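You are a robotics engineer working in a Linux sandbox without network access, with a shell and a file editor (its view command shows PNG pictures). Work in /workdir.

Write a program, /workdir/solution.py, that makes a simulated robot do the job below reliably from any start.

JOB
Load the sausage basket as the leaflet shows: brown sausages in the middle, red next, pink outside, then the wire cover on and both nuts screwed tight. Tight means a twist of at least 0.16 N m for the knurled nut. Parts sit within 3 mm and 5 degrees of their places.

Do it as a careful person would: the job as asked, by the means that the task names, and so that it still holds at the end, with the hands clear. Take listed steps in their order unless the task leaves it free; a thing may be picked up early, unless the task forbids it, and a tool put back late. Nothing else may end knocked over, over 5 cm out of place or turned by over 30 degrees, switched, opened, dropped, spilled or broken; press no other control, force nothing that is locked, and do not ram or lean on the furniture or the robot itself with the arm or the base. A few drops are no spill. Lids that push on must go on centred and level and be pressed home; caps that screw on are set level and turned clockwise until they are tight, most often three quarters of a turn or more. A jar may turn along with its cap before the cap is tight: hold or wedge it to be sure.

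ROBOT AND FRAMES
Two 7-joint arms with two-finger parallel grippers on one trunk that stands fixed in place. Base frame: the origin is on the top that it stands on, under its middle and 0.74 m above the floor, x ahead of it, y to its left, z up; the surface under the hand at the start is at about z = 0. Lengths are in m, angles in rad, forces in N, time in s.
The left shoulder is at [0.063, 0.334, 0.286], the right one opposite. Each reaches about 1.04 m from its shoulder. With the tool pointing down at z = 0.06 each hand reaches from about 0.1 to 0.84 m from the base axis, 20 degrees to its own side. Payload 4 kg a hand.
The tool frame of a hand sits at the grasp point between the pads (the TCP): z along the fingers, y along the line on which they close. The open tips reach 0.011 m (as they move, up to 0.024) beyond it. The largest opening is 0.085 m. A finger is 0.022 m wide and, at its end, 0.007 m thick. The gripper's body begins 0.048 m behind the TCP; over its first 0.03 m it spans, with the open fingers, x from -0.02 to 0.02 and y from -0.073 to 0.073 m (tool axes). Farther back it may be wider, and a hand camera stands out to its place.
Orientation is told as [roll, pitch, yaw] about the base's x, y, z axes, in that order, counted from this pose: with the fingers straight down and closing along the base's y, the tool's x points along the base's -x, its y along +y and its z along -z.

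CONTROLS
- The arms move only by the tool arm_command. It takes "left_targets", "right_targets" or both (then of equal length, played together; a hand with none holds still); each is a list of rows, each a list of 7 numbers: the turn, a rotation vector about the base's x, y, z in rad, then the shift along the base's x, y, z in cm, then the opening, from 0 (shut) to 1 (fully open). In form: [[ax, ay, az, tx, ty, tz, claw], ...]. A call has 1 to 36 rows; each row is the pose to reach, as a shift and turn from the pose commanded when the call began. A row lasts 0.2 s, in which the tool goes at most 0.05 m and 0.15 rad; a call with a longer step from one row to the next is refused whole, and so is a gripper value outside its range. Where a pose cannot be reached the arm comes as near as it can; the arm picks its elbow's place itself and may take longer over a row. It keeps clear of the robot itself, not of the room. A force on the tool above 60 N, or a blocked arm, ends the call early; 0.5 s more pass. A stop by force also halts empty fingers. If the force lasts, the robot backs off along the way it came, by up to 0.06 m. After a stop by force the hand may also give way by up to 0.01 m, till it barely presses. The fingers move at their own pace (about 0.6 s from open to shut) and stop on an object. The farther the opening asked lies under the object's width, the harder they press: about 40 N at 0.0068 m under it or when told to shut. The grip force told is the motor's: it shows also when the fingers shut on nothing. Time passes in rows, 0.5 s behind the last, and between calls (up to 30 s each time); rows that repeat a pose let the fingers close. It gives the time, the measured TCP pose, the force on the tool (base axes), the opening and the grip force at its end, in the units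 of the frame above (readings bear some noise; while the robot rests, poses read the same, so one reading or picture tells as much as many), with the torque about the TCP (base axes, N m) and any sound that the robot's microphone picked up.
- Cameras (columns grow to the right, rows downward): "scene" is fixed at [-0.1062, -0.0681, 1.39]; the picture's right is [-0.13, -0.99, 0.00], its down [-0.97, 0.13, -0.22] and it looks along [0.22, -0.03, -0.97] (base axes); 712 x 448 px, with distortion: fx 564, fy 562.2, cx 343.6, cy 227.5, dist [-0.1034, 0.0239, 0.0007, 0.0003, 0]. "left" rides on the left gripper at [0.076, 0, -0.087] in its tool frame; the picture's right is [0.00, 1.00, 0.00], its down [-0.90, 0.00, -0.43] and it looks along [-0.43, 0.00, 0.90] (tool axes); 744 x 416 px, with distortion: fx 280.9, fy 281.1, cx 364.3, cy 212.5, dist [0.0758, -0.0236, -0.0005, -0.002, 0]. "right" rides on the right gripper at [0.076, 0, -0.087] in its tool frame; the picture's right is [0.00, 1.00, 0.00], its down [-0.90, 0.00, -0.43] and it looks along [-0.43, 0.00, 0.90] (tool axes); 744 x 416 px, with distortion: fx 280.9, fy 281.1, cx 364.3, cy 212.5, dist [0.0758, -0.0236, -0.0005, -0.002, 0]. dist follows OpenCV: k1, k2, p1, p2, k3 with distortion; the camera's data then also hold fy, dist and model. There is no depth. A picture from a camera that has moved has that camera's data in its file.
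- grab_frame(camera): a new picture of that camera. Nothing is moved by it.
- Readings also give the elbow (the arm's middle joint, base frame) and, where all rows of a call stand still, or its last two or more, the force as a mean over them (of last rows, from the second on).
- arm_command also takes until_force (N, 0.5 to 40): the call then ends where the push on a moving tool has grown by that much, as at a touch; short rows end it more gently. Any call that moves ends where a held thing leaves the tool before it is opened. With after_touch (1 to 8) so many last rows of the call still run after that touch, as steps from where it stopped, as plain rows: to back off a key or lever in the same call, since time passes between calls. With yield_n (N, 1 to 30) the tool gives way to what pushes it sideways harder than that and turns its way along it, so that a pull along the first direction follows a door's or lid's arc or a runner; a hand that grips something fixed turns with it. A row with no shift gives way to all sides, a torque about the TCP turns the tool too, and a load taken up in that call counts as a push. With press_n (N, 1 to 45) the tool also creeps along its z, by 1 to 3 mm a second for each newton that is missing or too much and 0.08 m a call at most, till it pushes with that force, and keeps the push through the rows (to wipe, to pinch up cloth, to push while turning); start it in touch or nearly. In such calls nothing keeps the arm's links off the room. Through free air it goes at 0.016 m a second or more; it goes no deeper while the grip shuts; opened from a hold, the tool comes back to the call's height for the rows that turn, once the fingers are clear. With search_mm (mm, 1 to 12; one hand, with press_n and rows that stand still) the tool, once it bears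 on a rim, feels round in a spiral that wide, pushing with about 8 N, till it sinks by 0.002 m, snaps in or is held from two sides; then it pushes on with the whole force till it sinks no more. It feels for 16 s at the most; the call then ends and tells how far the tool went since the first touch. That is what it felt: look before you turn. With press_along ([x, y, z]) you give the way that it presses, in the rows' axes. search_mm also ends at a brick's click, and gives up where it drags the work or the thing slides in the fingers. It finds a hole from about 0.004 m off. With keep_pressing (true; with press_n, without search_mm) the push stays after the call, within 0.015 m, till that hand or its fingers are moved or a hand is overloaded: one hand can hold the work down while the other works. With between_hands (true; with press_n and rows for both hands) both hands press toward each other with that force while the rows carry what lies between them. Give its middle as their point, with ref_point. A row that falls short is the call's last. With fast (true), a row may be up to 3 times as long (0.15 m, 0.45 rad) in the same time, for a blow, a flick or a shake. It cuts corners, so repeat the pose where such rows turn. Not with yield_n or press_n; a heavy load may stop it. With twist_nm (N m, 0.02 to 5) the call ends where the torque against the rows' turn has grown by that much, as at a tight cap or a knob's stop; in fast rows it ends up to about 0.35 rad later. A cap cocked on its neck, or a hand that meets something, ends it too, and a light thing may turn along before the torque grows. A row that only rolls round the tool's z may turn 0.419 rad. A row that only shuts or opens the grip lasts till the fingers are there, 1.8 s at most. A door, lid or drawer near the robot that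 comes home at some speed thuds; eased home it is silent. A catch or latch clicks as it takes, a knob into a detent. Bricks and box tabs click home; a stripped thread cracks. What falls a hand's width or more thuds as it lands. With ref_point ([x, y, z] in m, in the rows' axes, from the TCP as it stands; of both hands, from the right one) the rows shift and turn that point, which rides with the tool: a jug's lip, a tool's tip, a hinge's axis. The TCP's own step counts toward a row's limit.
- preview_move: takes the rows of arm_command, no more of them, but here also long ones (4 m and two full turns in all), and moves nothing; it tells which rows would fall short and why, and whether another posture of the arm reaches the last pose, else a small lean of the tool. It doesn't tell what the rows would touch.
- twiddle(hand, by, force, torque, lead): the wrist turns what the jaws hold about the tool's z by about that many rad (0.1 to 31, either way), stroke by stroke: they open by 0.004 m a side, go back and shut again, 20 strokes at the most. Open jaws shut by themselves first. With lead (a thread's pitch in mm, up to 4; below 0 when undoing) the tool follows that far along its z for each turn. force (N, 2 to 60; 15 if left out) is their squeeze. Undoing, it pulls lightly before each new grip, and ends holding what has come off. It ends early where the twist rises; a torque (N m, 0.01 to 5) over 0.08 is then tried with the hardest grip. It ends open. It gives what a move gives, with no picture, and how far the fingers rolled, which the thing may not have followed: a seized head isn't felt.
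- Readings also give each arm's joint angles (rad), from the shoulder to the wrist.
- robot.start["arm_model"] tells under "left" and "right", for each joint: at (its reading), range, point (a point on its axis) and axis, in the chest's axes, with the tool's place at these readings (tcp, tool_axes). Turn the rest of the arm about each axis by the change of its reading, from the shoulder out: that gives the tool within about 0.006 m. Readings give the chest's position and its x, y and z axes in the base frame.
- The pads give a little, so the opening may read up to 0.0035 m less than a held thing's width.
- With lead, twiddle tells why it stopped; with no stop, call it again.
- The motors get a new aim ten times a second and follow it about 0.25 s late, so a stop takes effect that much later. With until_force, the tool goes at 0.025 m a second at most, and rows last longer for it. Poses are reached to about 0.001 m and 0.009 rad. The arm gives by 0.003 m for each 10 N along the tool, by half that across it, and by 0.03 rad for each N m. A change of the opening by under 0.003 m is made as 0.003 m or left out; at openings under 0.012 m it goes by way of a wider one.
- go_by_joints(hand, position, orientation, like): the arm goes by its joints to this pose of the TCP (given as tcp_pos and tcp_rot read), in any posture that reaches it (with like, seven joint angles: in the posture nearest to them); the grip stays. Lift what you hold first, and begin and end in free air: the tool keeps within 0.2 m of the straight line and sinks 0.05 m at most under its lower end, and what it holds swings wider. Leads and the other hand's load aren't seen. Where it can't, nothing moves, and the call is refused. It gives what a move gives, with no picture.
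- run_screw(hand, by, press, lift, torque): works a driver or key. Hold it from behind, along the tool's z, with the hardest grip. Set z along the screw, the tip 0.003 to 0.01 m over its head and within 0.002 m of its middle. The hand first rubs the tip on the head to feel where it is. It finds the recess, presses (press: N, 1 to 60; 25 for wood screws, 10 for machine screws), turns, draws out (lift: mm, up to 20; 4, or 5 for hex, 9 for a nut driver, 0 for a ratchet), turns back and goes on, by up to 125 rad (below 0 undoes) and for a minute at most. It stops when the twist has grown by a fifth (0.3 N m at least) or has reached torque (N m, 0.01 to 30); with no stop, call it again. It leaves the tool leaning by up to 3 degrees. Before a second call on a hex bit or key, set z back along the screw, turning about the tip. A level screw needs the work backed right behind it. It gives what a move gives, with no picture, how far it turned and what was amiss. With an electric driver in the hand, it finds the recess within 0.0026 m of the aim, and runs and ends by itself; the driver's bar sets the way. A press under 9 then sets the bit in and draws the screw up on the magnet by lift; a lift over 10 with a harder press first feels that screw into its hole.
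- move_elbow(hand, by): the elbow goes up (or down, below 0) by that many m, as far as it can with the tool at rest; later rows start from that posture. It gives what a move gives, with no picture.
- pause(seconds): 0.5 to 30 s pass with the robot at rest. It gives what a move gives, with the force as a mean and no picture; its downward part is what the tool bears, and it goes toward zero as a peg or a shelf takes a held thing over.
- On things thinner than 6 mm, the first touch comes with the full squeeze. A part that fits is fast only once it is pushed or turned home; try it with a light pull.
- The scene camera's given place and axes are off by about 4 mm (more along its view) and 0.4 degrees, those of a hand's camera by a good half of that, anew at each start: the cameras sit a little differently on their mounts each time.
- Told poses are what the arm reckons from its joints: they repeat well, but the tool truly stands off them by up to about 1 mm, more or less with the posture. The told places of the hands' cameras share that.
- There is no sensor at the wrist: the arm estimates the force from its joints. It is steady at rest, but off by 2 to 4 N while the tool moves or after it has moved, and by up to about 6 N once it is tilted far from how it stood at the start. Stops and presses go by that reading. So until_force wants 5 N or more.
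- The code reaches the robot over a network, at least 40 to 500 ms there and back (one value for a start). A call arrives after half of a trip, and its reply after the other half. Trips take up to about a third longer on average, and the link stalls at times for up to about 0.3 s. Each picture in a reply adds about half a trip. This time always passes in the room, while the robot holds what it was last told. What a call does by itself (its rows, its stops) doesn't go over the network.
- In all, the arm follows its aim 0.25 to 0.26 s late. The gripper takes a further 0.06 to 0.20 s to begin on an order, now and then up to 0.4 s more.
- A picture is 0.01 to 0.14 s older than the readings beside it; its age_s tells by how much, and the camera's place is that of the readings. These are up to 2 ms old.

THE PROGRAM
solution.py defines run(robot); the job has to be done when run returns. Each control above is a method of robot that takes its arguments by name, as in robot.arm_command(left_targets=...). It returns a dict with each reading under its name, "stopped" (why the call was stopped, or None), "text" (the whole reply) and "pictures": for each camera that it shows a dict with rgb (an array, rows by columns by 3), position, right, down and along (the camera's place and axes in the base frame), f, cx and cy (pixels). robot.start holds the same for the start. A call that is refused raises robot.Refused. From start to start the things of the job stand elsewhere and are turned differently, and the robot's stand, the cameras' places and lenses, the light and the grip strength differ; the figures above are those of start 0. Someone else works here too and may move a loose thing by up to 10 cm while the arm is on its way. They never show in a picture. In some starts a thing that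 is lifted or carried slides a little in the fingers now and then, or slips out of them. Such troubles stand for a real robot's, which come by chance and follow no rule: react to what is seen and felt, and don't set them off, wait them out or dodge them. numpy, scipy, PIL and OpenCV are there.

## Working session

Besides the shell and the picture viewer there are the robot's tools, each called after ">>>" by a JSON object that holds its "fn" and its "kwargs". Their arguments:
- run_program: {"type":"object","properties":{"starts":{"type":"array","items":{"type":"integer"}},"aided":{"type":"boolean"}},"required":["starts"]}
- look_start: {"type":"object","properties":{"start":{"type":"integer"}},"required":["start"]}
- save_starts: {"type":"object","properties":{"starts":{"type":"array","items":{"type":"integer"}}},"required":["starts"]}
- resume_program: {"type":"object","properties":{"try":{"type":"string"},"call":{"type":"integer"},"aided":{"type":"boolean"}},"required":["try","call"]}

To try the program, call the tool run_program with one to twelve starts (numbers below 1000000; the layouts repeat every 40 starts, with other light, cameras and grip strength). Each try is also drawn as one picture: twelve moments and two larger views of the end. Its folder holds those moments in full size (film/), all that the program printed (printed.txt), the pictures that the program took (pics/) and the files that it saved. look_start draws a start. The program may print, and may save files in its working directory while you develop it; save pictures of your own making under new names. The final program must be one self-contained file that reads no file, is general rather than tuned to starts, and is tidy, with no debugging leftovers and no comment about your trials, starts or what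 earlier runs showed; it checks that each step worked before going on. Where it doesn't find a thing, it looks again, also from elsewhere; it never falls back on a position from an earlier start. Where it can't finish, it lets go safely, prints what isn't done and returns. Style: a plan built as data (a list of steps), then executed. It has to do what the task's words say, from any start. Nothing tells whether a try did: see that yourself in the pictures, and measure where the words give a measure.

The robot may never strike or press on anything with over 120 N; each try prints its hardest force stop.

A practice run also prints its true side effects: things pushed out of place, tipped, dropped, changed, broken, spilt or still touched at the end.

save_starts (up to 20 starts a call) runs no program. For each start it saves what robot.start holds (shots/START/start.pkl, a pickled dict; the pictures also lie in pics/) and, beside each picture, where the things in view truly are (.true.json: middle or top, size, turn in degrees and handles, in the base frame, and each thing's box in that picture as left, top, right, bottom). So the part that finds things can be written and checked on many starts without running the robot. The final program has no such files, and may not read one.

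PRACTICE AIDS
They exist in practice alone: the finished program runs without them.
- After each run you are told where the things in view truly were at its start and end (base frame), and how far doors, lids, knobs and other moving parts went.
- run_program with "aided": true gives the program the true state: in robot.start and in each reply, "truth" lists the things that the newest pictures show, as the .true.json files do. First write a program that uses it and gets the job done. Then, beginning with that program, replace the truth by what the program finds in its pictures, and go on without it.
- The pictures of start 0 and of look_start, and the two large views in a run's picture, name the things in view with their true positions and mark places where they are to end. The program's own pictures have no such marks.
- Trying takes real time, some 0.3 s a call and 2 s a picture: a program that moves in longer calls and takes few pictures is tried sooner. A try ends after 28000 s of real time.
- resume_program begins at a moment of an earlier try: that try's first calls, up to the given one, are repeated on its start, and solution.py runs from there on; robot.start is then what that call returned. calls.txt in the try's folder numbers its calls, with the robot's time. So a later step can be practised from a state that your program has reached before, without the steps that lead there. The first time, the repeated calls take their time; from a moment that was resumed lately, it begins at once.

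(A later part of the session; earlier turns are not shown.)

```bash
cd /workdir; python tools/endstate.py runs/036*; grep -B32 -A22 'set_down cover' runs/036_start64/log.txt | cut -c1-130 | grep -v '   stop'; head -12 runs/036_start61/log.txt | cut -c1-150
```

```text
runs/036_start50 OK  9 max 2.2 mm 0 deg chor+[ 1.3 -1.8  0. ]
runs/036_start57 OK  9 max 1.4 mm 1 deg
runs/036_start58 OK  9 max 1.3 mm 0 deg
runs/036_start59 OK  9 max 1.0 mm 1 deg
runs/036_start60 OK  9 max 1.6 mm 0 deg
runs/036_start61 OK  9 max 1.8 mm 1 deg
runs/036_start62 OK  9 max 1.8 mm 1 deg
runs/036_start64 OK  9 max 1.8 mm 1 deg
runs/036_start66 BAD 9 max 2.7 mm 78 deg pork-[-0.9 -2.5  0. ] chor-[-1.  -2.1  0. ]
runs/036_start67 OK  9 max 1.7 mm 0 deg
  lower short 14.6
  held a 0.77 s 0.39 [-0.  -0.1  0. ] -0.0
  look43 l t422 z0.11 miss[] co*(0.3,0.0,0.3,0.2°)
  lower short 14.7
  held a 0.75 s 0.38 [-0. -0.  0.] -0.0
  look44 l t430 z0.11 miss[] co*(-0.6,0.4,1.0,0.2°)
  lower short 14.3
  held a 0.77 s 0.39 [ 0.1 -0.  -0. ] -0.1
  look45 l t439 z0.11 miss[] co*(-0.9,0.7,1.2,0.1°)
  lower short 14.3
  held a 0.78 s 0.37 [ 0.2 -0.  -0.1] -0.1
  look46 l t446 z0.11 miss[] co*(0.2,0.6,0.7,0.1°)
  lower short 13.3
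  held a 0.78 s 0.38 [-0.3  0.   0.4] 0.1
  look47 l t454 z0.11 miss[] co*(-0.1,-0.3,1.1,-0.2°)
  lower short 14.6
  held a 0.76 s 0.39 [ 0.1 -0.1 -0.1] -0.0
  look48 l t463 z0.11 miss[] co*(-0.0,0.2,1.2,-0.6°)
  lower short 13.9
PRINT set_down cover
PRINT no free spot for the cover
  held a 0.64 s 0.38 [-0.7 -0.2 -0. ] -0.2
  look49 l t485 z0.19 miss[] co*(-0.8,-0.0,0.4,0.1°)
  held a 0.67 s 0.38 [-0.3  0.1  0.3] -0.1
  look50 l t488 z0.11 miss[] co*(-0.4,1.2,0.5,0.1°)
  lower short 2.2
withdraw []
  look51 l t505 z0.21 miss[] co(-0.8,-1.1,-0.5,-0.7°) ba(-0.3,4.4,-0.0,0.2°)
inspect co[-4.3  0.2 39. ]
  look52 l t509 z0.22 miss[] co(-1.4,-1.1,-0.5,-0.6°) ba(-1.7,-1.5,-0.7,0.2°)
inspect co[ 1.5 -0.2 39.7]
  look53 l t512 z0.23 miss[] co(-1.5,-0.5,-0.9,-0.6°) ba(-1.9,-0.9,-0.7,0.1°)
inspect co[ 1.4 -0.2 39.3]P
  look54 r t533 z0.13 miss[] ba(0.8,-0.5,-0.4,0.2°) nu(0.3,1.2,-0.1)
  look55 r t536 z0.06 miss[] ba(1.3,-0.9,-0.4,0.3°) nu(0.0,1.2,-0.1)
  lower short -0.7
take right nut open 0.0248 F 40.9 cost 0.1 pitch -0.0
  held a 0.79 s 1.0 [ 0.  -0.   0.1] -0.0
  look56 r t548 z0.18 miss[] ba(0.3,-0.2,-0.3,0.3°) nu*(0.7,1.4,0.8)
  held a 0.8 s 1.0 [-0.   0.   0.1] -0.0
  look0 l t0 z0.29 miss['basket', 'cover', 'brown', 'red', 'pink']
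  look0 r t0 z0.25 miss['basket', 'cover', 'brown', 'red', 'pink']
  look1 r t26 z0.32 miss['cover', 'brown'] ba(0.1,0.1,-0.7,0.2°)
  look2 r t39 z0.28 miss['cover'] ba(0.2,-0.8,-0.5,0.2°)
  look3 l t61 z0.21 miss['cover'] ba(-0.4,-0.1,-0.6,0.1°)
  look4 r t80 z0.21 miss['cover'] ba(-0.4,-0.0,-0.6,0.4°)
  look5 r t93 z0.28 miss['cover'] ba(-0.5,0.2,-0.5,0.2°)
PRINT no clear way for the arm
PRINT not found: cover
  look6 r t103 z0.21 miss[] ba(-0.5,-0.1,-0.7,0.1°) co(0.1,-0.3,-0.5,-0.3°)
inspect
  look7 r t113 z0.14 miss[] ba(-0.5,-0.1,-0.7,0.1°) br(-0.6,0.4,-0.5,-0.4°)
```

```bash
cd /workdir; sed -n '/take left nut/,$p' runs/036_start67/log.txt | grep -v '   stop\|^inspect' | sed 's/ [cb][oa]([^)]*)//g' | cut -c1-110 | head -85
```

```text
take left nut open 0.0248 F 23.7 cost 0.1 pitch 0.15
PRINT stopped (left hand): the held thing left the tool; the commanded pose is now the measured one
  LOSE nut [357.8 -84.  137.4]
PRINT the nut is not in the fingers
  look44 l t540 z0.32 miss[]
  look45 l t548 z0.23 miss[]
PRINT relay nut
  look46 l t564 z0.11 miss[]
  look47 l t568 z0.05 miss[] nu(-0.4,-0.4,-1.0)
  lower short 0.1
PRINT stopped in row 5 (left hand): the held thing left the tool; the commanded pose is now the measured one
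  LOSE nut [394.1 -96.6  92.3]
PRINT the nut is not in the fingers
  look48 l t589 z0.32 miss[]
  look49 l t594 z0.23 miss[]
PRINT relay nut
  look50 l t616 z0.11 miss[] nu(0.1,-0.1,0.2)
PRINT the nut is not where it was
  look51 l t636 z0.22 miss[]
PRINT relay nut
  look52 r t672 z0.10 miss[] nu(0.5,-0.1,0.3)
  look53 r t676 z0.05 miss[] nu(0.4,-0.6,0.3)
  lower short -0.3
take right nut open 0.0248 F 23.7 cost 0.4 pitch -0.72
PRINT set_down nut
  held a 0.47 s 1.0 [-0.5 -0.  -0.1] 0.0
  look54 r t699 z0.11 miss[] nu*(0.2,0.8,-0.4)
  lower short 2.7
withdraw []
  look55 r t712 z0.11 miss[]
  look56 r t717 z0.24 miss[]
PRINT relay nut
  look57 r t747 z0.12 miss[] nu(1.0,-0.1,-1.2)
  LOSE nut [ 358.  -285.1   11.8]
  look58 r t750 z0.06 miss['nut']
PRINT the nut is not where it was
  look59 r t762 z0.32 miss[]
  look60 r t766 z0.24 miss[]
PRINT relay nut
  look61 l t783 z0.13 miss[] nu(-1.0,0.9,-1.1)
  look62 l t786 z0.06 miss[] nu(-1.2,-0.4,-1.4)
  lower short 0.1
take left nut open 0.0244 F 23.5 cost 0.2 pitch -1.0
PRINT set_down nut
  held a 0.7 s 1.0 [0.2 0.3 0.2] 0.0
  look63 l t805 z0.13 miss[] nu*(-0.5,0.1,-1.3)
  lower short 1.2
withdraw []
  look64 l t817 z0.13 miss[] nu(-0.6,-0.1,-1.9)
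  look65 l t826 z0.21 miss[]
PRINT relay nut
  look66 l t850 z0.10 miss[]
  look67 l t854 z0.05 miss[] nu(-0.4,-0.2,-1.1)
  lower short 0.3
take left nut open 0.0248 F 23.4 cost 0.5 pitch -0.7
PRINT set_down nut
PRINT stopped (left hand): the held thing left the tool; the commanded pose is now the measured one
  LOSE nut [ 441.1 -125.   123.2]
PRINT the nut is not in the fingers
  look68 l t880 z0.31 miss[]
  look69 r t890 z0.24 miss[]
  look70 l t901 z0.13 miss[] nu(-0.7,-0.6,-0.2)
  look71 l t904 z0.06 miss[] nu(-0.5,-0.6,-0.2)
  lower short 0.1
take left nut open 0.0248 F 23.8 cost 0.1 pitch 0.15
  held a 0.84 s 1.0 [-0.3  0.1  0.2] -0.0
  look72 l t916 z0.18 miss[] nu*(-0.6,-0.1,0.2)
  held a 0.85 s 1.0 [-0.1  0.   0.2] 0.0
  look73 l t919 z0.10 miss[] nu*(-0.0,0.2,0.4)
  lower short 2.1
  thread True
withdraw [(0.08, False)]
  look74 l t938 z0.22 miss[]
  look75 r t957 z0.12 miss[] nu(-0.8,-0.5,-0.1)
  look76 r t960 z0.05 miss[] nu(-0.9,-0.3,-0.0)
  lower short -0.1
take right nut open 0.0248 F 23.9 cost 0.3 pitch 0.43
  held a 0.84 s 1.0 [ 0.3 -0.   0.1] 0.0
  look77 r t972 z0.17 miss[] nu*(-0.4,-0.0,0.1)
  held a 0.82 s 1.0 [-0.1  0.1  0.1] 0.0
  look78 r t975 z0.10 miss[] nu*(-0.2,0.3,0.4)
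  lower short 1.6
  thread True
withdraw [(0.08, False), (0.08, False)]
  look79 r t999 z0.25 miss[]
```

```bash
cd /workdir; ls; wc -l src/*; cat b.sh build.sh; ls runs | tail -15
```

```text
b.sh
build.sh
pics
runs
shots
solution.py
src
src_bak4
src_bak5
src_bak6
start0
tmp
tools
    110 src/a_head.py
    185 src/b_arm.py
    201 src/c_things.py
    273 src/d_view.py
     69 src/dev_log.py
     43 src/dev_table.py
     13 src/dev_truth.py
    337 src/e_table.py
     20 src/exp3.py
     22 src/exp4.py
     20 src/exp5.py
     18 src/exp6.py
     20 src/exp7.py
     25 src/exp8.py
     26 src/exp9.py
     97 src/f_body.py
    553 src/g_job.py
     37 src/kin0.py
      0 src/old
   2069 total
#!/bin/bash
cd /workdir; ./build.sh a_head b_arm c_things d_view e_table f_body g_job dev_truth dev_log && python -c "import solution"
#!/bin/bash
cd /workdir/src; for f in "$@"; do cat $f.py; done > ../solution.py
035_start51
035_start52
035_start54
035_start55
035_start56
036_start50
036_start57
036_start58
036_start59
036_start60
036_start61
036_start62
036_start64
036_start66
036_start67wc: src/old: Is a directory
```

```bash
cd /workdir; cat src/a_head.py src/b_arm.py
```

```text
"""Load the sausage basket: brown, red and pink sausages, then the wire cover, then both nuts.

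Lengths are in m and angles in rad. A pose is a 4 x 4 matrix in the base frame.
"""
import itertools
from collections import Counter
from dataclasses import dataclass, replace

import cv2
import numpy as np
from scipy import ndimage
from scipy.spatial.transform import Rotation

HANDS = ("left", "right")
X, Y, Z = np.eye(3)
DOWN = np.diag([-1.0, 1.0, -1.0])
FULL_OPENING = 0.085
STIFFNESS = 3300    # of an arm along its tool, N / m

# The parts, in their own frames: x along their length, z up.
SAUSAGE_RADIUS, SAUSAGE_HALF = 0.0115, 0.0414
NUT_RADIUS, HUB_RADIUS, BORE_RADIUS = 0.0119, 0.0068, 0.00345
NUT_HALF, NUT_WAIST, NUT_LEAD = 0.008, -0.0022, 0.001       # the knurl lies above the waist, the hub below it
STUD_X, STUD_SHOULDER, STUD_TOP = 0.127, 0.0395, 0.052
BOARD, SLOT_Z, HANDLE_Z = 0.008, 0.026, 0.035
STARTED_NUT_Z, TIGHT_NUT_Z = 0.057, 0.0515
START_TURN = 0.5
SAUSAGES = ("brown", "red", "pink")


class Trouble(Exception):
    """A step did not work this time."""


# ---------------------------------------------------------------- geometry

def turn(axis, angle):
    """Rotation matrices about the coordinate axis 0, 1 or 2."""
    i, j = (axis + 1) % 3, (axis + 2) % 3
    m = np.zeros(np.shape(angle) + (3, 3))
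    m[..., axis, axis] = 1
    m[..., i, i] = m[..., j, j] = np.cos(angle)
    m[..., j, i] = np.sin(angle)
    m[..., i, j] = -m[..., j, i]
    return m


def pose(position=(0, 0, 0), axes=np.eye(3)):
    m = np.eye(4)
    m[:3, :3], m[:3, 3] = axes, position
    return m


def lying(x, y, z, yaw, lean=0.0):
    return pose((x, y, z), turn(2, yaw) @ turn(1, lean))


def shifted(frame, by):
    return pose(frame[:3, 3] + by, frame[:3, :3])


def carry(frame, points):
    return np.asarray(points, float) @ frame[:3, :3].T + frame[:3, 3]


def inverse(frame):
    return pose(-frame[:3, 3] @ frame[:3, :3], frame[:3, :3].T)


def heading(frame):
    return np.arctan2(-frame[0, 1], frame[1, 1])


def leaning(frame):
    """How far a frame is tipped about its own y."""
    return np.arctan2(-frame[2, 0], frame[2, 2])


def wrap(angle, period=2 * np.pi):
    return (angle + period / 2) % period - period / 2


def norm(vectors):
    return np.linalg.norm(vectors, axis=-1)


def unit(vectors):
    return vectors / (norm(vectors)[..., None] + 1e-12)


def box(frame, low, high, radius=0.0):
    """A solid: the box between two corners in a frame, swollen by a radius."""
    low, high = np.array(low, float), np.array(high, float)
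    return carry(frame, (low + high) / 2), frame[:3, :3], (high - low) / 2, radius


def rod(start, end, radius):
    along = np.subtract(end, start)
    axes = np.linalg.svd(along[None])[2].T
    return np.add(start, end) / 2, axes, X * norm(along) / 2, radius


def distance(points, solids):
    """From each point to the nearest of the solids; below zero inside one."""
    nearest = np.ones(points.shape[:-1])
    for centre, axes, half, radius in solids:
        over = np.abs((points - centre) @ axes) - half
        nearest = np.minimum(nearest, norm(np.maximum(over, 0)) + np.minimum(over.max(-1), 0) - radius)
    return nearest


# ---------------------------------------------------------------- the robot's shape

def finger_reach(opening):
    """How far the finger tips stand out beyond the TCP."""
    return np.sqrt(0.057 ** 2 - (opening / 2 - 0.0063) ** 2) - 0.033


def hand_balls(opening):
    """The hand as balls (x, y, z, radius) in the tool frame."""
    tip, half = finger_reach(opening), opening / 2
    balls = [(0, 0, -0.072, 0.03), (0, 0, -0.11, 0.042), (0, 0, -0.16, 0.048), (0, 0, -0.21, 0.05),
             (0.08, 0, -0.095, 0.03), (0.05, 0.025, -0.165, 0.028), (0.05, -0.025, -0.165, 0.028)]
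    for side in (1, -1):
        balls += [(0, side * (0.034 + 0.4 * half), -0.066, 0.024), (0, side * (half + 0.014), tip - 0.057, 0.018),
                  (0, side * (half + 0.008), tip - 0.036, 0.012), (0, side * (half + 0.008), tip - 0.023, 0.007)]
        balls += [(x, side * (half + 0.0035), tip - z, 0.004) for x in (-0.007, 0.007) for z in (0.004, 0.016)]
    return np.array(balls)


class Arm:
    """Kinematics of one arm; all methods take many postures at once."""
    UPPER, FORE, HAND = 0.4208, 0.3143, 0.3095
    LOW = np.array([-3.054, -2.199, -3.054, 0.035, -3.054, -2.042, -3.054])
    HIGH = np.array([3.054, 2.199, 3.054, 2.531, 3.054, 2.042, 3.054])
    RADII = np.array([0.05, 0.055, 0.07, 0.05, 0.045, 0.045, 0.062, 0.048])

    def __init__(self, hand):
        side = 1 if hand == "left" else -1
        self.shoulder = np.array([0.06, 0.33 * side, 0.2859])
        self.offsets = 0.0117 * side, -0.0128 * side
        self.signs = np.array([-side, 1, side, 1, side, 1, side])
        self.column = rod(self.shoulder * (1, 1, 0), self.shoulder, 0.05)

    def forward(self, joints):
        """Shoulder, elbow, wrist, TCP and the tool's axes."""
        t = np.moveaxis(joints * self.signs, -1, 0)
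        first = turn(2, t[0]) @ turn(1, t[1])
        upper = first @ turn(2, t[2])
        fore = upper @ turn(1, t[3])
        tool = fore @ turn(2, t[4]) @ turn(1, t[5]) @ turn(2, t[6] + np.pi)
        shoulder = self.shoulder + self.offsets[0] * first[..., 1]
        elbow = shoulder + self.UPPER * upper[..., 2] + self.offsets[1] * upper[..., 1]
        wrist = elbow + self.FORE * fore[..., 2]
        return shoulder, elbow, wrist, wrist + self.HAND * tool[..., 2], tool

    def tool(self, joints):
        return pose(*self.forward(joints)[3:])

    def stretch(self, tool):
        """From the shoulder to the wrist."""
        return carry(tool, -self.HAND * Z) - self.shoulder

    def within_reach(self, tool):
        return 0.25 < norm(self.stretch(tool)) < 0.72

    def solve(self, tool):
        """The postures that reach a pose, finely spaced along the first joint."""
        reach, side = self.stretch(tool), self.offsets[1]
        t0 = np.arctan2(reach[1], reach[0]) + np.linspace(-1.6, 1.6, 129)
        u = reach @ turn(2, t0) - self.offsets[0] * Y
        bend = (norm(u) ** 2 - side ** 2 - self.UPPER ** 2 - self.FORE ** 2) / (2 * self.UPPER * self.FORE)
        t3 = np.arccos(np.clip(bend, -1, 1))
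        out, up = self.FORE * np.sin(t3), self.UPPER + self.FORE * bend
        swivel = u[:, 1] / np.hypot(out, side)
        real = (abs(bend) < 1) & (abs(swivel) < 1)
        t2 = np.arcsin(np.clip(swivel, -1, 1)) - np.arctan2(side, out)
        t1 = np.arctan2(u[:, 0], u[:, 2]) - np.arctan2(out * np.cos(t2) - side * np.sin(t2), up)
        m = np.swapaxes(turn(2, t0) @ turn(1, t1) @ turn(2, t2) @ turn(1, t3), 1, 2) @ tool[:3, :3]
        t4, t5 = np.arctan2(m[:, 1, 2], m[:, 0, 2]), np.arccos(np.clip(m[:, 2, 2], -1, 1))
        t6 = np.arctan2(m[:, 2, 1], -m[:, 2, 0]) - np.pi
        joints = wrap(np.stack([t0, t1, t2, t3, t4, t5, t6], 1)[real]) * self.signs
        return joints[self.slack(joints) > 0.1]

    def slack(self, joints):
        return np.minimum(joints - self.LOW, self.HIGH - joints).min(-1)

    def balls(self, joints):
        """The middles of balls of RADII along the links, then the TCP and the tool's axes."""
        shoulder, elbow, wrist, tcp, axes = self.forward(joints)
        points = [shoulder + (elbow - shoulder) * f for f in (0.5, 0.75, 1)]
        points += [elbow + (wrist - elbow) * f for f in (0.25, 0.5, 0.75, 1)] + [wrist + 0.055 * axes[..., 2]]
        return np.stack(points, -2), tcp, axes

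    def solids(self, joints):
        shoulder, elbow, wrist, tcp, axes = self.forward(joints)
        tool = pose(tcp, axes)
        return [rod(shoulder, elbow, 0.065), rod(elbow, wrist, 0.06), rod(wrist, carry(tool, -0.1 * Z), 0.05),
                box(tool, (0, -0.045, -0.17), (0.07, 0.045, -0.07), 0.03),
                box(tool, (0, -0.045, -0.07), (0, 0.045, 0.005), 0.022)]


ARMS = {hand: Arm(hand) for hand in HANDS}
TRUNK = [arm.column for arm in ARMS.values()] + [
    rod((0, 0, 0), (0, 0, 0.07), 0.052), rod((0.01, 0, 0.09), (-0.05, 0, 0.12), 0.04),
    rod((0, 0, 0.09), (-0.2, 0, 0.75), 0.035)]
HEAD = rod((-0.15, 0.03, 0.83), (-0.15, -0.03, 0.83), 0.11)


def rest_postures(edge):
    """The arms fold back out of the way; with the fence close by, the right one stays in front and goes high."""
    right = [-0.3, -0.8, -0.25, 1.45, 0, 1.85, 0] if edge < -0.405 else [0.6, 0.25, 0.25, 0.8, 0, 1.75, 0]
    return {"left": np.array([-0.5, -0.35, 0, 1.45, 0, 1.7, 0]), "right": np.array(right)}


class Space:
    """The room that one arm has, given the tall things, the other arm and what the hand holds."""
    TRAVEL_HEIGHT = 0.085

    def __init__(self, hand, tall, other_joints, opening, load=()):
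        self.arm, other = ARMS[hand], other_hand(hand)
        self.solids = [*tall, *TRUNK, HEAD]
        self.solids += [(*solid[:3], solid[3] + 0.015) for solid in ARMS[other].solids(other_joints)]
        self.opening, self.balls = opening, np.vstack([hand_balls(opening), *load])

    def hand_gap(self, tool, small=()):
        """Clearance of the hand; of the small things, all but its fingers keeps a wider berth."""
        points, radii = carry(tool, self.balls[:, :3]), self.balls[:, 3]
        gaps = distance(points, self.solids), distance(points, small) - 0.02 * (radii > 0.025), points[:, 2]
        return (np.min(gaps, 0) - radii).min()

    def link_gap(self, joints):
        points, tcp, axes = self.arm.balls(joints)
        gap = np.minimum(distance(points, self.solids), points[..., 2] - self.TRAVEL_HEIGHT) - Arm.RADII
        camera = tcp + axes @ (0.06, 0, -0.12)
        return np.minimum(gap.min(-1), norm(points[..., :3, :] - camera[..., None, :]).min(-1) - 0.13)

    def travel_gap(self, joints):
        """Clearance on the way, where the hand stays above the things on the table."""
        tcp, axes = self.arm.forward(joints)[3:]
        points = tcp[..., None, :] + self.balls[:, :3] @ np.swapaxes(axes, -1, -2)
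        gap = np.minimum(distance(points, self.solids), points[..., 2] - self.TRAVEL_HEIGHT) - self.balls[:, 3]
        return np.minimum(gap.min(-1), self.link_gap(joints))

    def posture(self, tools, leap=0.7):
        """The easiest posture for the first pose from which the others follow: (strain, joints) or None."""
        if not all(self.arm.within_reach(tool) for tool in tools):
            return None
        for count, tool in enumerate(tools):
            joints = self.arm.solve(tool)
            gap = self.link_gap(joints)
            joints, gap = joints[gap > 0.012], gap[gap > 0.012]
            if not len(joints):
                return None
            strain = (20 * np.maximum(0.07 - gap, 0) + 2 * np.maximum(0.4 - self.arm.slack(joints), 0)
                      + 2 * np.maximum(0.7 - joints[:, 3], 0) + 2 * np.maximum(0.5 - abs(joints[:, 5]), 0)
                      + 2 * np.maximum(abs(joints[:, 0]) - 1.7, 0) + 2 * np.maximum(-0.6 - joints[:, 1], 0)
                      + 0.3 * joints[:, 2] ** 2)
            if count == 0:
                first, last, worst = joints, joints, strain
                continue
            steps = abs(last[:, None] - joints).max(-1)
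            nearest = norm(last[:, None] - joints).argmin(1)
            worst = np.maximum(worst, strain[nearest]) + 99 * (steps[np.arange(len(last)), nearest] > leap)
            last = joints[nearest]
        return (worst.min(), first[worst.argmin()]) if worst.min() < 99 else None

    def route(self, start, goal, random):
        """Postures from start to goal with clear straight joint moves between them."""
        ends = self.travel_gap(np.array([start, goal]))

        def clear(a, b):
            way = np.linspace(a, b, int(abs(b - a).max() / 0.03) + 2)
            least = np.minimum(ends[0] - 0.002 + 0.03 * norm(way - start), ends[1] - 0.002 + 0.03 * norm(way - goal))
            return bool((self.travel_gap(way) > np.minimum(least, 0.02)).all())

        if clear(start, goal):
            return [goal]
        for spread in (0.15, 0.3, 0.5, 0.8):
            vias = start + (goal - start) * random.random((400, 1)) + random.normal(0, spread, (400, 7))
            downward = self.arm.forward(vias)[4][:, 2, 2] < -0.55
            vias = vias[downward & (self.arm.slack(vias) > 0.1) & (self.travel_gap(vias) > 0.035)]
            outs = [via for via in vias[np.argsort(norm(vias - start))][:40] if clear(start, via)]
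            ins = [via for via in vias[np.argsort(norm(vias - goal))][:40] if clear(via, goal)]
            pairs = sorted(itertools.product(outs, ins),
                           key=lambda p: norm(p[0] - start) + norm(p[1] - p[0]) + norm(goal - p[1]))
            for out, into in pairs[:60]:
                if clear(out, into):
                    return [into, goal] if clear(start, into) else [out, goal] if clear(out, goal) else [out, into, goal]
        raise Trouble("no clear way for the arm")


def other_hand(hand):
    return HANDS[1 - HANDS.index(hand)]
```

```bash
cd /workdir; cat src/c_things.py src/d_view.py
```

```text
# ---------------------------------------------------------------- things, and ways to take them

BASKET_BARS = [bar for side in (1, -1) for bar in (
    ((-0.137, side * 0.060 - 0.003, 0.004), (0.137, side * 0.060 + 0.003, 0.022)),
    ((side * 0.127 - 0.010, -0.057, 0.004), (side * 0.127 + 0.010, 0.057, 0.0125)),
    ((-0.117, side * 0.033 - 0.005, 0.004), (0.117, side * 0.033 + 0.005, 0.0135)))]
WIRE_RADIUS = 0.00125
COVER_WIRES = ([((-0.127, y, 0.002), (0.127, y, 0.002)) for y in (0.0501, 0.0331, 0.0161, -0.0161, -0.0331, -0.0501)]
               + [((x, -0.05, 0.006), (x, 0.05, 0.006)) for x in (0.04, -0.04)]
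               + [((x, y, 0.0026), (x, 5 * y, 0.0026)) for x in (0.127, -0.127) for y in (0.01, -0.01)])


@dataclass(eq=False)
class Thing:
    """Sausages and nuts have their frame in the middle, basket and cover at the underside."""
    kind: str
    frame: np.ndarray
    turned: float = None    # how far a nut is screwed on, once its thread has caught
    tight: bool = False
    doubt: float = 0.01     # how far off the frame may be
    seen: bool = False      # whether the newest picture showed it
    dazzled: bool = False   # whether that picture was burnt out there
    held: bool = False
    placed: bool = False    # whether the inspections found it in its seat
    offsets: tuple = ()     # how far from its seat each of them saw it
    colours: tuple = ()     # what each clear look took a sausage for
    hemmed: bool = False    # whether the fingers met something on their way round it
    lost: bool = False

    @property
    def place(self):
        return self.frame[:3, 3]

    @property
    def fallen(self):
        return self.frame[2, 2] < 0.85

    def solids(self):
        frame = self.frame
        if self.kind in SAUSAGES:
            return [box(frame, -SAUSAGE_HALF * X, SAUSAGE_HALF * X, SAUSAGE_RADIUS)]
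        if self.kind == "nut":
            return [box(frame, (-0.005, -0.005, -0.001), (0.005, 0.005, 0.001), 0.007)]
        if self.kind == "cover":
            return [box(frame, (-0.13, -0.052, 0), (0.13, 0.052, 0.003)),
                    box(frame, (-0.05, -0.009, 0.006), (0.05, 0.009, 0.043))]
        return ([box(frame, *bar) for bar in BASKET_BARS]
                + [box(frame, (-0.117, y - 0.005, 0), (0.117, y + 0.005, 0.027)) for y in (0.033, -0.033)]
                + [box(frame, (x, 0, 0), (x, 0, top - radius), radius)
                   for x in (STUD_X, -STUD_X) for top, radius in ((STUD_SHOULDER, 0.007), (STUD_TOP, 0.003))])

    def blinds(self):
        """The solids that hide what lies behind them."""
        if self.kind != "cover":
            return self.solids()
        return self.solids()[1:] + [box(self.frame, *np.sort(wire, 0), WIRE_RADIUS) for wire in COVER_WIRES]


@dataclass(eq=False)
class Goal:
    """Where a thing is to go: a frame on another thing or, without one, on the table."""
    seat: np.ndarray
    base: Thing = None

    @property
    def frame(self):
        return self.base.frame @ self.seat if self.base else self.seat


@dataclass
class Grip:
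    """How the fingers take one kind of thing."""
    width: float        # the opening that reads when it is held
    squeeze: float      # the opening to ask for
    ready: float        # the opening on the way down
    release: float      # the opening that lets it go
    middle: float       # the height in the thing's frame that the fingers aim at
    depth: float        # how far below that the tips go
    floor: float        # how far below that a corner of the tips may go
    yaws: tuple
    rolls: tuple
    shifts: tuple
    outline: list       # the thing as balls, in its frame
    rough: bool = False     # whether it only serves to move the thing to a better spot

    def tool(self, pitch, shift=0.0):
        """The tool's pose in the thing's frame."""
        axes = turn(1, pitch) @ DOWN
        corner = 0.004 + 0.007 * abs(np.sin(pitch)) - 0.004 * abs(np.cos(pitch))
        tip = (shift + 0.005 * axes[0, 2], 0, self.middle + np.sign(axes[2, 2]) * min(self.depth, self.floor - corner))
        return pose(tip - finger_reach(self.width) * axes[:, 2], axes)

    def load(self, in_hand):
        """The held thing as balls in the tool frame."""
        balls = np.array(self.outline, float)
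        return [np.column_stack([carry(in_hand, balls[:, :3]), balls[:, 3]])]


GRIPS = dict.fromkeys(SAUSAGES, Grip(
    0.0223, 0.0195, 0.034, 0.029, 0.0, 0.0065, 0.009, (0, np.pi), (0, 0.15, -0.15, 0.3, -0.3), (0, 0.013, -0.013),
    [(x, 0, 0, SAUSAGE_RADIUS) for x in np.linspace(-SAUSAGE_HALF, SAUSAGE_HALF, 5)]))
GRIPS["cover"] = Grip(
    0.018, 0.0, 0.04, 0.034, HANDLE_Z, 0.012, 0.016, (0, np.pi), (0,), (0,),
    [(x, y, 0.003, 0.003) for x in np.linspace(-0.134, 0.134, 7) for y in (-0.05, 0.05)])
GRIPS["nut"] = Grip(
    0.0248, 0.0, 0.04, 0.033, 0.0, 0.004, 0.006, tuple(np.arange(12) * np.pi / 6), (0,), (0,),
    [(0, 0, 0, 0.008)])
ROUGH_GRIPS = dict.fromkeys(SAUSAGES, [     # wide fingers set askew turn a sausage their way as they shut
    replace(GRIPS["red"], ready=opening, yaws=(skew, -skew, np.pi + skew, np.pi - skew), rough=True)
    for skew, opening in ((0.45, 0.055), (0.9, 0.08))])
ROUGH_GRIPS["nut"] = [replace(GRIPS["nut"], yaws=tuple(np.arange(24) * np.pi / 12), rough=True)]
TIPS_OVER_SAUSAGE = Grip(0.0, 0.0, 0.0, 0.0, SAUSAGE_RADIUS + 0.005, 0.0, 0.0, (0, np.pi), (0,), (0,), [])
PITCHES = (0, 0.15, -0.15, 0.3, -0.3, 0.45, -0.45, 0.6, -0.6, 0.8, -0.8, 0.95, -0.95)
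NEAR, HOVER = 0.028, 0.075


def approach(tool):
    """The poses from which a hand comes to a tool pose: from afar along its fingers, then straight down."""
    near = shifted(tool, NEAR * Z)
    return [shifted(near, -HOVER * tool[:3, 2]), near, tool]


@dataclass
class Reach:
    """A way to bring a hand to a frame: the frame is turned by `variant`, and the tool stands at `tool` in that."""
    cost: float
    target: object
    variant: np.ndarray
    tool: np.ndarray
    joints: np.ndarray
    opening: float
    sweep: float

    def tool_at(self, frame):
        return frame @ self.variant @ self.tool


def screwed(tool, centre, angle):
    """A tool pose turned clockwise about the upright through a point, going down with the thread."""
    axes = turn(2, -angle)
    return pose(centre - axes @ centre - Z * NUT_LEAD * angle / (2 * np.pi), axes) @ tool


def tilt_cost(tool, need_of_view=1):
    """Upright fingers are best; leaning the camera toward the table also spoils its view."""
    pitch = leaning(tool @ pose(axes=DOWN))
    if abs(pitch) > 1.05 or abs(tool[2, 1]) > 0.35:
        return np.inf
    return 0.4 * abs(pitch) + 0.7 * need_of_view * max(-pitch, 0)


def easiest_reach(space, targets, tool, variants, start, toll, bound, sweep):
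    """Of (target, frame, small solids) and (cost, variant), the cheapest Reach under the bound, or None.

    The toll gives the cost of a tool pose. With a sweep, the hand must also be able to turn that far about the target.
    """
    best = None
    for (cost, variant), (target, frame, small) in itertools.product(variants, targets):
        tools = approach(frame @ variant @ tool)
        cost += toll(tools[2])
        if cost >= bound:
            continue
        tools += [screwed(tools[2], frame[:3, 3], a) for a in np.linspace(0, sweep, int(np.ceil(sweep / 0.5)) + 1)[1:]]
        if not all(space.arm.within_reach(t) for t in tools):
            continue
        gap = min(space.hand_gap(t) for t in tools[:2] + tools[3:])
        fit = min(space.hand_gap(t, small) for t in tools[2:]) if gap > 0.008 else -1
        if fit < -0.007 or space.hand_gap(tools[2]) < -0.0005:
            continue
        cost += 30 * max(0.025 - gap, 0) + 400 * max(0.001 - fit, 0)
        found = space.posture(tools) if cost < bound else None
        if found:
            cost += found[0] + 0.03 * norm(found[1] - start)
            if cost < bound:
                best, bound = Reach(cost, target, variant, tool, found[1], space.opening, sweep), cost
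    return best


def variants_of(yaws, rolls, fingers=None, floor=1.0):
    """The turns of a frame that serve alike, with their costs. Fingers (balls) are raised till they are above the floor."""
    variants = []
    for roll, yaw in itertools.product(rolls, yaws):
        axes = turn(2, yaw) @ turn(0, roll)
        lift = 0 if fingers is None or not roll else max((fingers[:, 3] - fingers[:, :3] @ axes[2]).max() - floor, 0)
        variants.append((3 * abs(roll) + 500 * lift, pose(lift * Z, axes)))
    return variants


def leaflet_solid(frame, half_width=0.21):
    """A leaflet that leans back from the middle of its front foot."""
    return box(frame @ pose(axes=turn(1, np.pi / 6)), (0, -half_width, -0.05), (0.15, half_width, 0.305))


def tall_things(edge, leaflet):
    """Fence, leaflets and the next job's gear; a leaflet that is not yet seen may stand anywhere at the back."""
    room = np.eye(4)
    return [box(room, (-2, -3, -1), (2, edge - 0.02, 3)), box(room, (0.9, -3, -1), (2, 3, 3)),
            box(room, (0.1, edge + 0.94, -1), (2, 3, 0.25)), leaflet_solid(lying(0.44, edge + 1.18, 0, 0), 0.4),
            leaflet_solid(lying(0.44, edge + 0.4, 0, 0), 0.4) if leaflet is None else leaflet_solid(leaflet)]



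# ---------------------------------------------------------------- pictures

def ramp(values, zero, one):
    return np.clip((values - zero) / (one - zero), 0, 1)


def grid(xs, ys, z):
    return np.stack(np.broadcast_arrays(xs[:, None], ys, z), -1)


def struck(eye, points, solids, margin=0.0, beyond=0.0):
    """Which sight lines to the points, or that much farther, pass through one of the solids."""
    hit = np.zeros(points.shape[:-1], bool)
    lengths = norm(points - eye)
    for centre, axes, half, radius in solids:
        start, way = (eye - centre) @ axes, (points - eye) @ axes / lengths[..., None] + 1e-9
        near = -start / way - (half + radius + margin) / abs(way)
        far = -start / way + (half + radius + margin) / abs(way)
        hit |= np.maximum(near.max(-1), 0) < np.minimum(far.min(-1), lengths + beyond)
    return hit


class Camera:
    """A lens at a place; its frame has x to the picture's right, y down and z along the view."""

    def __init__(self, picture, frame=None):
        axes = np.column_stack([picture[name] for name in ("right", "down", "along")])
        self.frame = pose(picture["position"], axes) if frame is None else frame
        self.focus, self.centre = np.array([picture["f"], picture["fy"]]), np.array([picture["cx"], picture["cy"]])
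        self.lens, self.size = picture["dist"], np.array(picture["rgb"].shape[1::-1])

    @property
    def eye(self):
        return self.frame[:3, 3]

    def project(self, points):
        """Pixels; what lies far outside of the picture gets a pixel outside of it."""
        local = carry(inverse(self.frame), points)
        plane = local[..., :2] / np.maximum(local[..., 2:], 1e-3)
        x, y, square = plane[..., 0], plane[..., 1], (plane ** 2).sum(-1)
        k1, k2, p1, p2, k3 = self.lens
        bent = plane * (1 + square * (k1 + square * (k2 + square * k3)))[..., None]
        bent += np.stack([2 * p1 * x * y + p2 * (square + 2 * x * x), 2 * p2 * x * y + p1 * (square + 2 * y * y)], -1)
        wide = np.sqrt(square) > 1.1 * norm(self.size / 2 / self.focus)
        return np.where(wide[..., None], -99.0, bent * self.focus + self.centre)

    def sees(self, points, blinds, margin=0.0):
        seen = (abs(self.project(points) - self.size / 2) < self.size / 2 - 5).all(-1)
        seen[seen] = ~struck(self.eye, points[seen], blinds, margin)
        return seen


class View(Camera):
    """A picture, with how much each pixel looks like each material. Colours are judged against the blue table."""

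    def __init__(self, picture, frame=None):
        super().__init__(picture, frame)
        self.rgb = cv2.GaussianBlur(picture["rgb"].astype(np.float32), (0, 0), 0.5)
        white = ramp(self.rgb.min(-1), 238, 252)
        self.glare = cv2.erode(white, np.ones((5, 5)))
        logs = np.log(self.rgb + 10)
        tones = np.dstack([logs[..., 0] - logs[..., 1], logs[..., 1] - logs[..., 2], logs.mean(-1)])
        ground = grid(np.arange(-0.06, 0.7, 0.01), np.arange(-0.9, 0.6, 0.01), 0.0)
        samples = self.sample(tones, self.project(ground[self.sees(ground, []) & (unit(self.eye - ground)[..., 2] > 0.4)]))
        samples = samples if len(samples) > 100 else tones[::8, ::8].reshape(-1, 3)
        samples = samples[samples[:, 2] > np.percentile(samples[:, 2], 90) - 1.2]
        warmth = samples[:, :2].sum(1)
        table = np.median(samples[warmth < np.percentile(warmth, 10) + 0.08], 0)
        self.tones = tones - table.astype(np.float32) + np.float32([-0.19, -0.11, 0])
        red, yellow, light = np.moveaxis(self.tones, -1, 0)
        blue, rosy = ramp(red + yellow, -0.08, -0.22), ramp(yellow - red, 0.25, 0.1)
        self.materials = {
            "table": blue,
            "pink": np.dstack([np.maximum(ramp(red, -0.02, 0.12) * rosy, white / 2), 3 * ramp(red, -0.1, 0.12) * rosy]),
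            "brown": np.dstack([ramp(red, 0.05, 0.15), 2 * ramp(red, -0.1, 0.25)]),
            "red": ramp(red, 0.12, 0.35),
            "brass": np.dstack([5 * np.maximum(yellow - np.maximum(red, 0) / 3 - 0.05, 0) * np.exp(light),
                                2 * light * ramp(yellow - np.maximum(red, 0), -0.02, 0.04) * (1 - blue),
                                ramp(yellow - np.maximum(red, 0), -0.05, 0.15)]),
            "dark": (1 - blue) * ramp(light, 0.1, -0.2) * ramp(red, 0.15, 0.07),
            "pale": (1 - blue) * ramp(light, -0.3, 0.05) * ramp(red, 0.2, 0.1)}

    @staticmethod
    def sample(image, pixels):
        rows = pixels.astype(np.float32).reshape(-1, pixels.shape[-2], 2)
        values = cv2.remap(image, rows, None, cv2.INTER_LINEAR, borderMode=cv2.BORDER_REPLICATE) if rows.size else image[:0]
        return values.reshape(pixels.shape[:-1] + image.shape[2:])

    def light(self, points):
        return self.sample(self.tones, self.project(points))[..., 2]

    def dazzled(self, points, material="pink"):
        """At which points a light material could hide in a burnt-out part of the picture."""
        return (self.sample(self.glare, self.project(points)) > 0.6) & (material in ("pink", "pale"))

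    def edges(self, material, pixels, depth):
        """Along rows of pixels half a pixel apart: how clearly the material, judged over `depth` of them, ends at each."""
        slope = norm(np.gradient(self.sample(self.rgb, pixels), axis=1)) * 2
        sharp = (slope / (ndimage.maximum_filter1d(slope, 2 * depth + 1, axis=1) + 1e-3)) ** 4
        if material is None:
            return sharp * ramp(slope, 2, 14)
        side = np.r_[np.ones(depth - 1) / (depth - 1), 0]
        signs = np.atleast_3d(self.sample(self.materials[material], pixels))
        step = ndimage.correlate1d(signs, np.r_[side, 0, -side[::-1]], axis=1).max(-1)
        return sharp * ramp(slope, 1, 5) * ramp(ndimage.maximum_filter1d(step, 3, axis=1), 0.05, 0.45)


# ---------------------------------------------------------------- outlines
# An outline is an array with three vectors for each of its points: place, direction, and the way out of the thing.

def straight(start, end, out, spacing=0.004):
    count = int(norm(np.subtract(end, start)) / spacing) + 2
    places = np.linspace(start, end, 2 * count + 1)[1::2]
    return np.stack(np.broadcast_arrays(places, unit(np.subtract(end, start)), unit(np.array(out, float))), 1)


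def circle(centre, radius, axis=Z, count=28):
    first = unit(np.cross(axis, X if abs(axis[0]) < 0.7 else Y))
    angles = np.linspace(0, 2 * np.pi, count, endpoint=False)[:, None]
    out = first * np.cos(angles) + np.cross(axis, first) * np.sin(angles)
    return np.stack([centre + abs(radius) * out, np.cross(axis, out), np.sign(radius) * out], 1)


def rod_outline(eye, start, end, radius, spacing=0.004):
    along = unit(np.subtract(end, start))
    toward = eye - start - along * ((eye - start) @ along)
    lean = min(radius / (norm(toward) + 1e-9), 1)
    outs = [lean * unit(toward) + side * np.sqrt(1 - lean ** 2) * np.cross(along, unit(toward)) for side in (1, -1)]
    return np.vstack([straight(start + radius * out, end + radius * out, out, spacing) for out in outs])


def bar_outline(eye, low, high):
    """The edges of a box between a face that shows and one that does not."""
    corners, parts = np.array([low, high]), []
    shows = [eye < corners[0], eye > corners[1]]
    for along, first, second in itertools.product(range(3), (0, 1), (0, 1)):
        i, j = (along + 1) % 3, (along + 2) % 3
        if shows[first][i] != shows[second][j]:
            ends, out = corners.copy(), np.zeros(3)
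            ends[:, i], ends[:, j], out[[i, j]] = corners[first, i], corners[second, j], (first - 0.5, second - 0.5)
            parts.append(straight(*ends, out, 0.005))
    return np.vstack(parts)


def sausage_outline(eye):
    radius = 0.97 * SAUSAGE_RADIUS
    parts = [rod_outline(eye, -SAUSAGE_HALF * X, SAUSAGE_HALF * X, radius)]
    for end in (SAUSAGE_HALF * X, -SAUSAGE_HALF * X):
        lean, toward = radius / norm(eye - end), unit(eye - end)
        rim = circle(end + radius * lean * toward, radius * np.sqrt(1 - lean ** 2), toward)
        parts.append(rim[(rim[:, 0] - end) @ end > 0])
    return np.vstack(parts)


def nut_outline(eye):
    """The rims and the bore that the nut does not hide itself; from the side, where its ridges mislead, the bare silhouette."""
    up = unit(eye)[2]
    parts = [circle(NUT_HALF * Z, NUT_RADIUS), circle(NUT_WAIST * Z, NUT_RADIUS)]
    parts += [circle(-NUT_HALF * Z, HUB_RADIUS, count=16)] * int(up < 0.4)
    parts += [rod_outline(eye, NUT_WAIST * Z, NUT_HALF * Z, NUT_RADIUS, 0.003)] * int(abs(up) < 0.8)
    parts += [rod_outline(eye, -NUT_HALF * Z, NUT_WAIST * Z, HUB_RADIUS, 0.003)] * int(abs(up) < 0.4)
    line = np.vstack(parts)
    steps = np.arange(-0.015 if -0.8 < up < 0.6 else 0.001, 0.016, 0.002)
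    sights = line[:, 0] + 0.0002 * line[:, 2] + unit(eye - line[:, 0]) * steps[:, None, None]
    inside = norm(sights[..., :2]) < np.where(sights[..., 2] > NUT_WAIST, NUT_RADIUS, HUB_RADIUS)
    bore = [circle(np.sign(up) * NUT_HALF * Z, -BORE_RADIUS, count=14)] * int(abs(up) > 0.4)
    return np.vstack([line[~(inside & (abs(sights[..., 2]) < NUT_HALF)).any(0)], *bore])


def cover_outline(eye):
    wires = [rod_outline(eye, np.array(start), np.array(end), WIRE_RADIUS, 0.008) for start, end in COVER_WIRES]
    eyelets = [circle(np.array([x, 0, 0.003]), r, count=n) for x in (STUD_X, -STUD_X) for r, n in ((0.0092, 28), (-0.0038, 14))]
    return np.vstack(wires + eyelets)


def basket_outline(eye):
    edges = np.vstack([bar_outline(eye, *bar) for bar in BASKET_BARS])
    beside = edges[:, 0] + 0.001 * edges[:, 2]
    return edges[~struck(eye, beside, Thing("basket", np.eye(4)).solids(), beyond=1.0)]


def leaflet_outline(eye):
    up = turn(1, np.pi / 6) @ Z * 0.3
    return np.vstack([straight(-0.21 * Y, 0.21 * Y, -X - Z, 0.01)]
                     + [straight(y * Y, y * Y + up, y * Y, 0.01) for y in (0.21, -0.21)])


THICKNESS = {"pink": 0.005, "brown": 0.004, "red": 0.004, "brass": 0.0015, "dark": 0.002, "pale": 0.001, None: 0.001}
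EDGE_BIAS = 0.5     # pixels by which all edges of a thing may seem moved outward


@dataclass
class Match:
    frame: np.ndarray
    share: float = 0.0      # how much of the outline is in sight
    agreement: float = 0.0  # how well that part lies on edges of the picture
    doubt: float = 1.0      # how far off that may still leave the thing's ends


def moved(frame, by):
    return frame @ pose(by[:3], Rotation.from_rotvec(by[3:6]).as_matrix())


def match(view, outline, material, frame, spread, blinds, reach=0.008):
    """Moves a frame, within the spread of its three shifts and three turns, till its outline lies on the picture's edges."""
    stiffness, total = np.diag(np.r_[spread, EDGE_BIAS] ** -2), np.zeros(7)
    for width in (reach, reach / 3, 0.0):
        line = outline(carry(inverse(frame), view.eye))
        seen = view.sees(carry(frame, line[:, 0]), blinds, 0.001) & ~view.dazzled(carry(frame, line[:, 0]), material)
        if seen.sum() < 12:
            return Match(frame)
        places, along, out = np.moveaxis(line[seen], 1, 0)
        pixels = view.project(carry(frame, places))
        flows = np.stack([view.project(carry(frame, places + 1e-5 * axis)) - pixels for axis in np.eye(3)], -1) / 1e-5
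        normals = unit(np.einsum("nij,nj->ni", flows, along) @ [[0, 1], [-1, 0]])
        normals *= np.sign(np.einsum("ni,nij,nj->n", normals, flows, out))[:, None]
        gains = np.einsum("ni,nij->nj", normals, flows)
        slopes = np.column_stack([gains, np.cross(places, gains), np.ones(len(gains))])
        first = np.clip(width / 2 * norm(gains), 1.2, 14)
        depth = int(np.clip(2 * THICKNESS[material] * np.median(norm(gains)), 3, 18))
        offsets = np.arange(-int(5 * first.max()) - depth, int(5 * first.max()) + depth + 1) / 2
        edges = view.edges(material, pixels[:, None] + offsets[:, None] * normals[:, None], depth)
        step = np.zeros(7)
        for narrowing in (1, 1, 0.7, 0.7, 0.5, 0.5):
            blur = np.maximum(first * narrowing, 0.9)
            pull = edges * np.exp(-0.5 * ((offsets - (slopes @ step)[:, None]) / blur[:, None]) ** 2)
            targets = pull @ offsets / (pull.sum(1) + 1e-9)
            weights = 0.4 * pull.sum(1) / (pull.sum(1) + 1) / blur ** 2
            step = np.linalg.solve(slopes.T * weights @ slopes + stiffness, slopes.T * weights @ targets - stiffness @ total)
        frame, total = moved(frame, step), total + np.r_[step[:6], 0]
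    found = (edges * np.exp(-0.5 * ((offsets - (slopes @ step)[:, None]) / np.maximum(0.0006 * norm(gains), 1)[:, None]) ** 2)).max(1)
    sides = np.maximum(unit(gains[:, :2]) @ [[1, -1, 0, 0], [0, 0, 1, -1]], 0) ** 2
    agreement = np.prod((found @ sides + found.mean()) / (sides.sum(0) + 1)) ** 0.25
    errors = np.sqrt(np.diag(np.linalg.inv(0.4 * slopes.T @ slopes + stiffness)))
    doubt = np.hypot(max(*errors[:2], errors[5] * (abs(line[:, 0, 0]).max() - NUT_RADIUS)), 0.004 * norm(frame[:3, 3] - view.eye))
    return Match(frame, seen.mean(), agreement, doubt)


def pad_outline(opening):
    """The clear edges of both finger pads, in the tool frame."""
    tip, parts = finger_reach(opening), []
    for side in (1, -1):
        for start, end, out in (((-11, 0, -6), (-11, 0, -34), -X), ((4, 0, 0), (-4, 0, 0), Z), ((11, 1, -3), (11, 6, -3), Z),
                                ((11, 2, -37.5), (11, 6, -37.5), -Z), ((11, 7, -5), (11, 7, -35), Y),
                                ((11, 1.5, -5), (11, 1.5, -35), -Y)):
            ends = (np.array([start, end]) / 1000 + (0, opening / 2, tip)) * (1, side, 1)
            parts.append(straight(*ends, out * (1, side, 1), 0.002))
    return np.vstack(parts)


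def finger_blinds(tool, opening):
    """What a hand's own palm and fingers hide from its camera."""
    tip, half, blinds = finger_reach(opening), opening / 2, [box(tool, (-0.02, -0.04, -0.1), (0.02, 0.04, -0.05))]
    for side in (1, -1):
        own = tool @ pose((0, side * half, tip), np.diag([1, side, 1]))
        blinds += [box(own, (-0.01, 0.0012, -0.06), (0.01, 0.007, -0.002)),
                   box(own, (-0.007, 0.007, -0.06), (0.007, 0.016, -0.016)),
                   box(own, (-0.014, 0.002, -0.08), (0.014, 0.02, -0.046))]
        knuckle, joint = carry(own, (0, 0.022, -0.056)), carry(tool, (0, side * 0.054, -0.075))
        blinds += [rod(knuckle + x * tool[:3, 0], joint + x * tool[:3, 0], 0.009) for x in (0.006, -0.006)]
    return blinds


def true_mount(picture, tool, opening):
    """The camera's frame on its tool, corrected by where the finger pads show; None if they are not made out."""
    view = View(picture)
    told = inverse(view.frame) @ tool
    pads = pad_outline(opening) @ told[:3, :3].T + np.outer((1, 0, 0), told[:3, 3])
    best = max((match(view, lambda eye: pads, None, shifted(view.frame, view.frame[:3, :2] @ step), [0.004] * 6, [], 0.005)
                for step in itertools.product((0, 0.003, -0.003), repeat=2)), key=lambda found: found.agreement)
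    return inverse(best.frame @ told) @ view.frame if best.agreement > 0.65 else None
```

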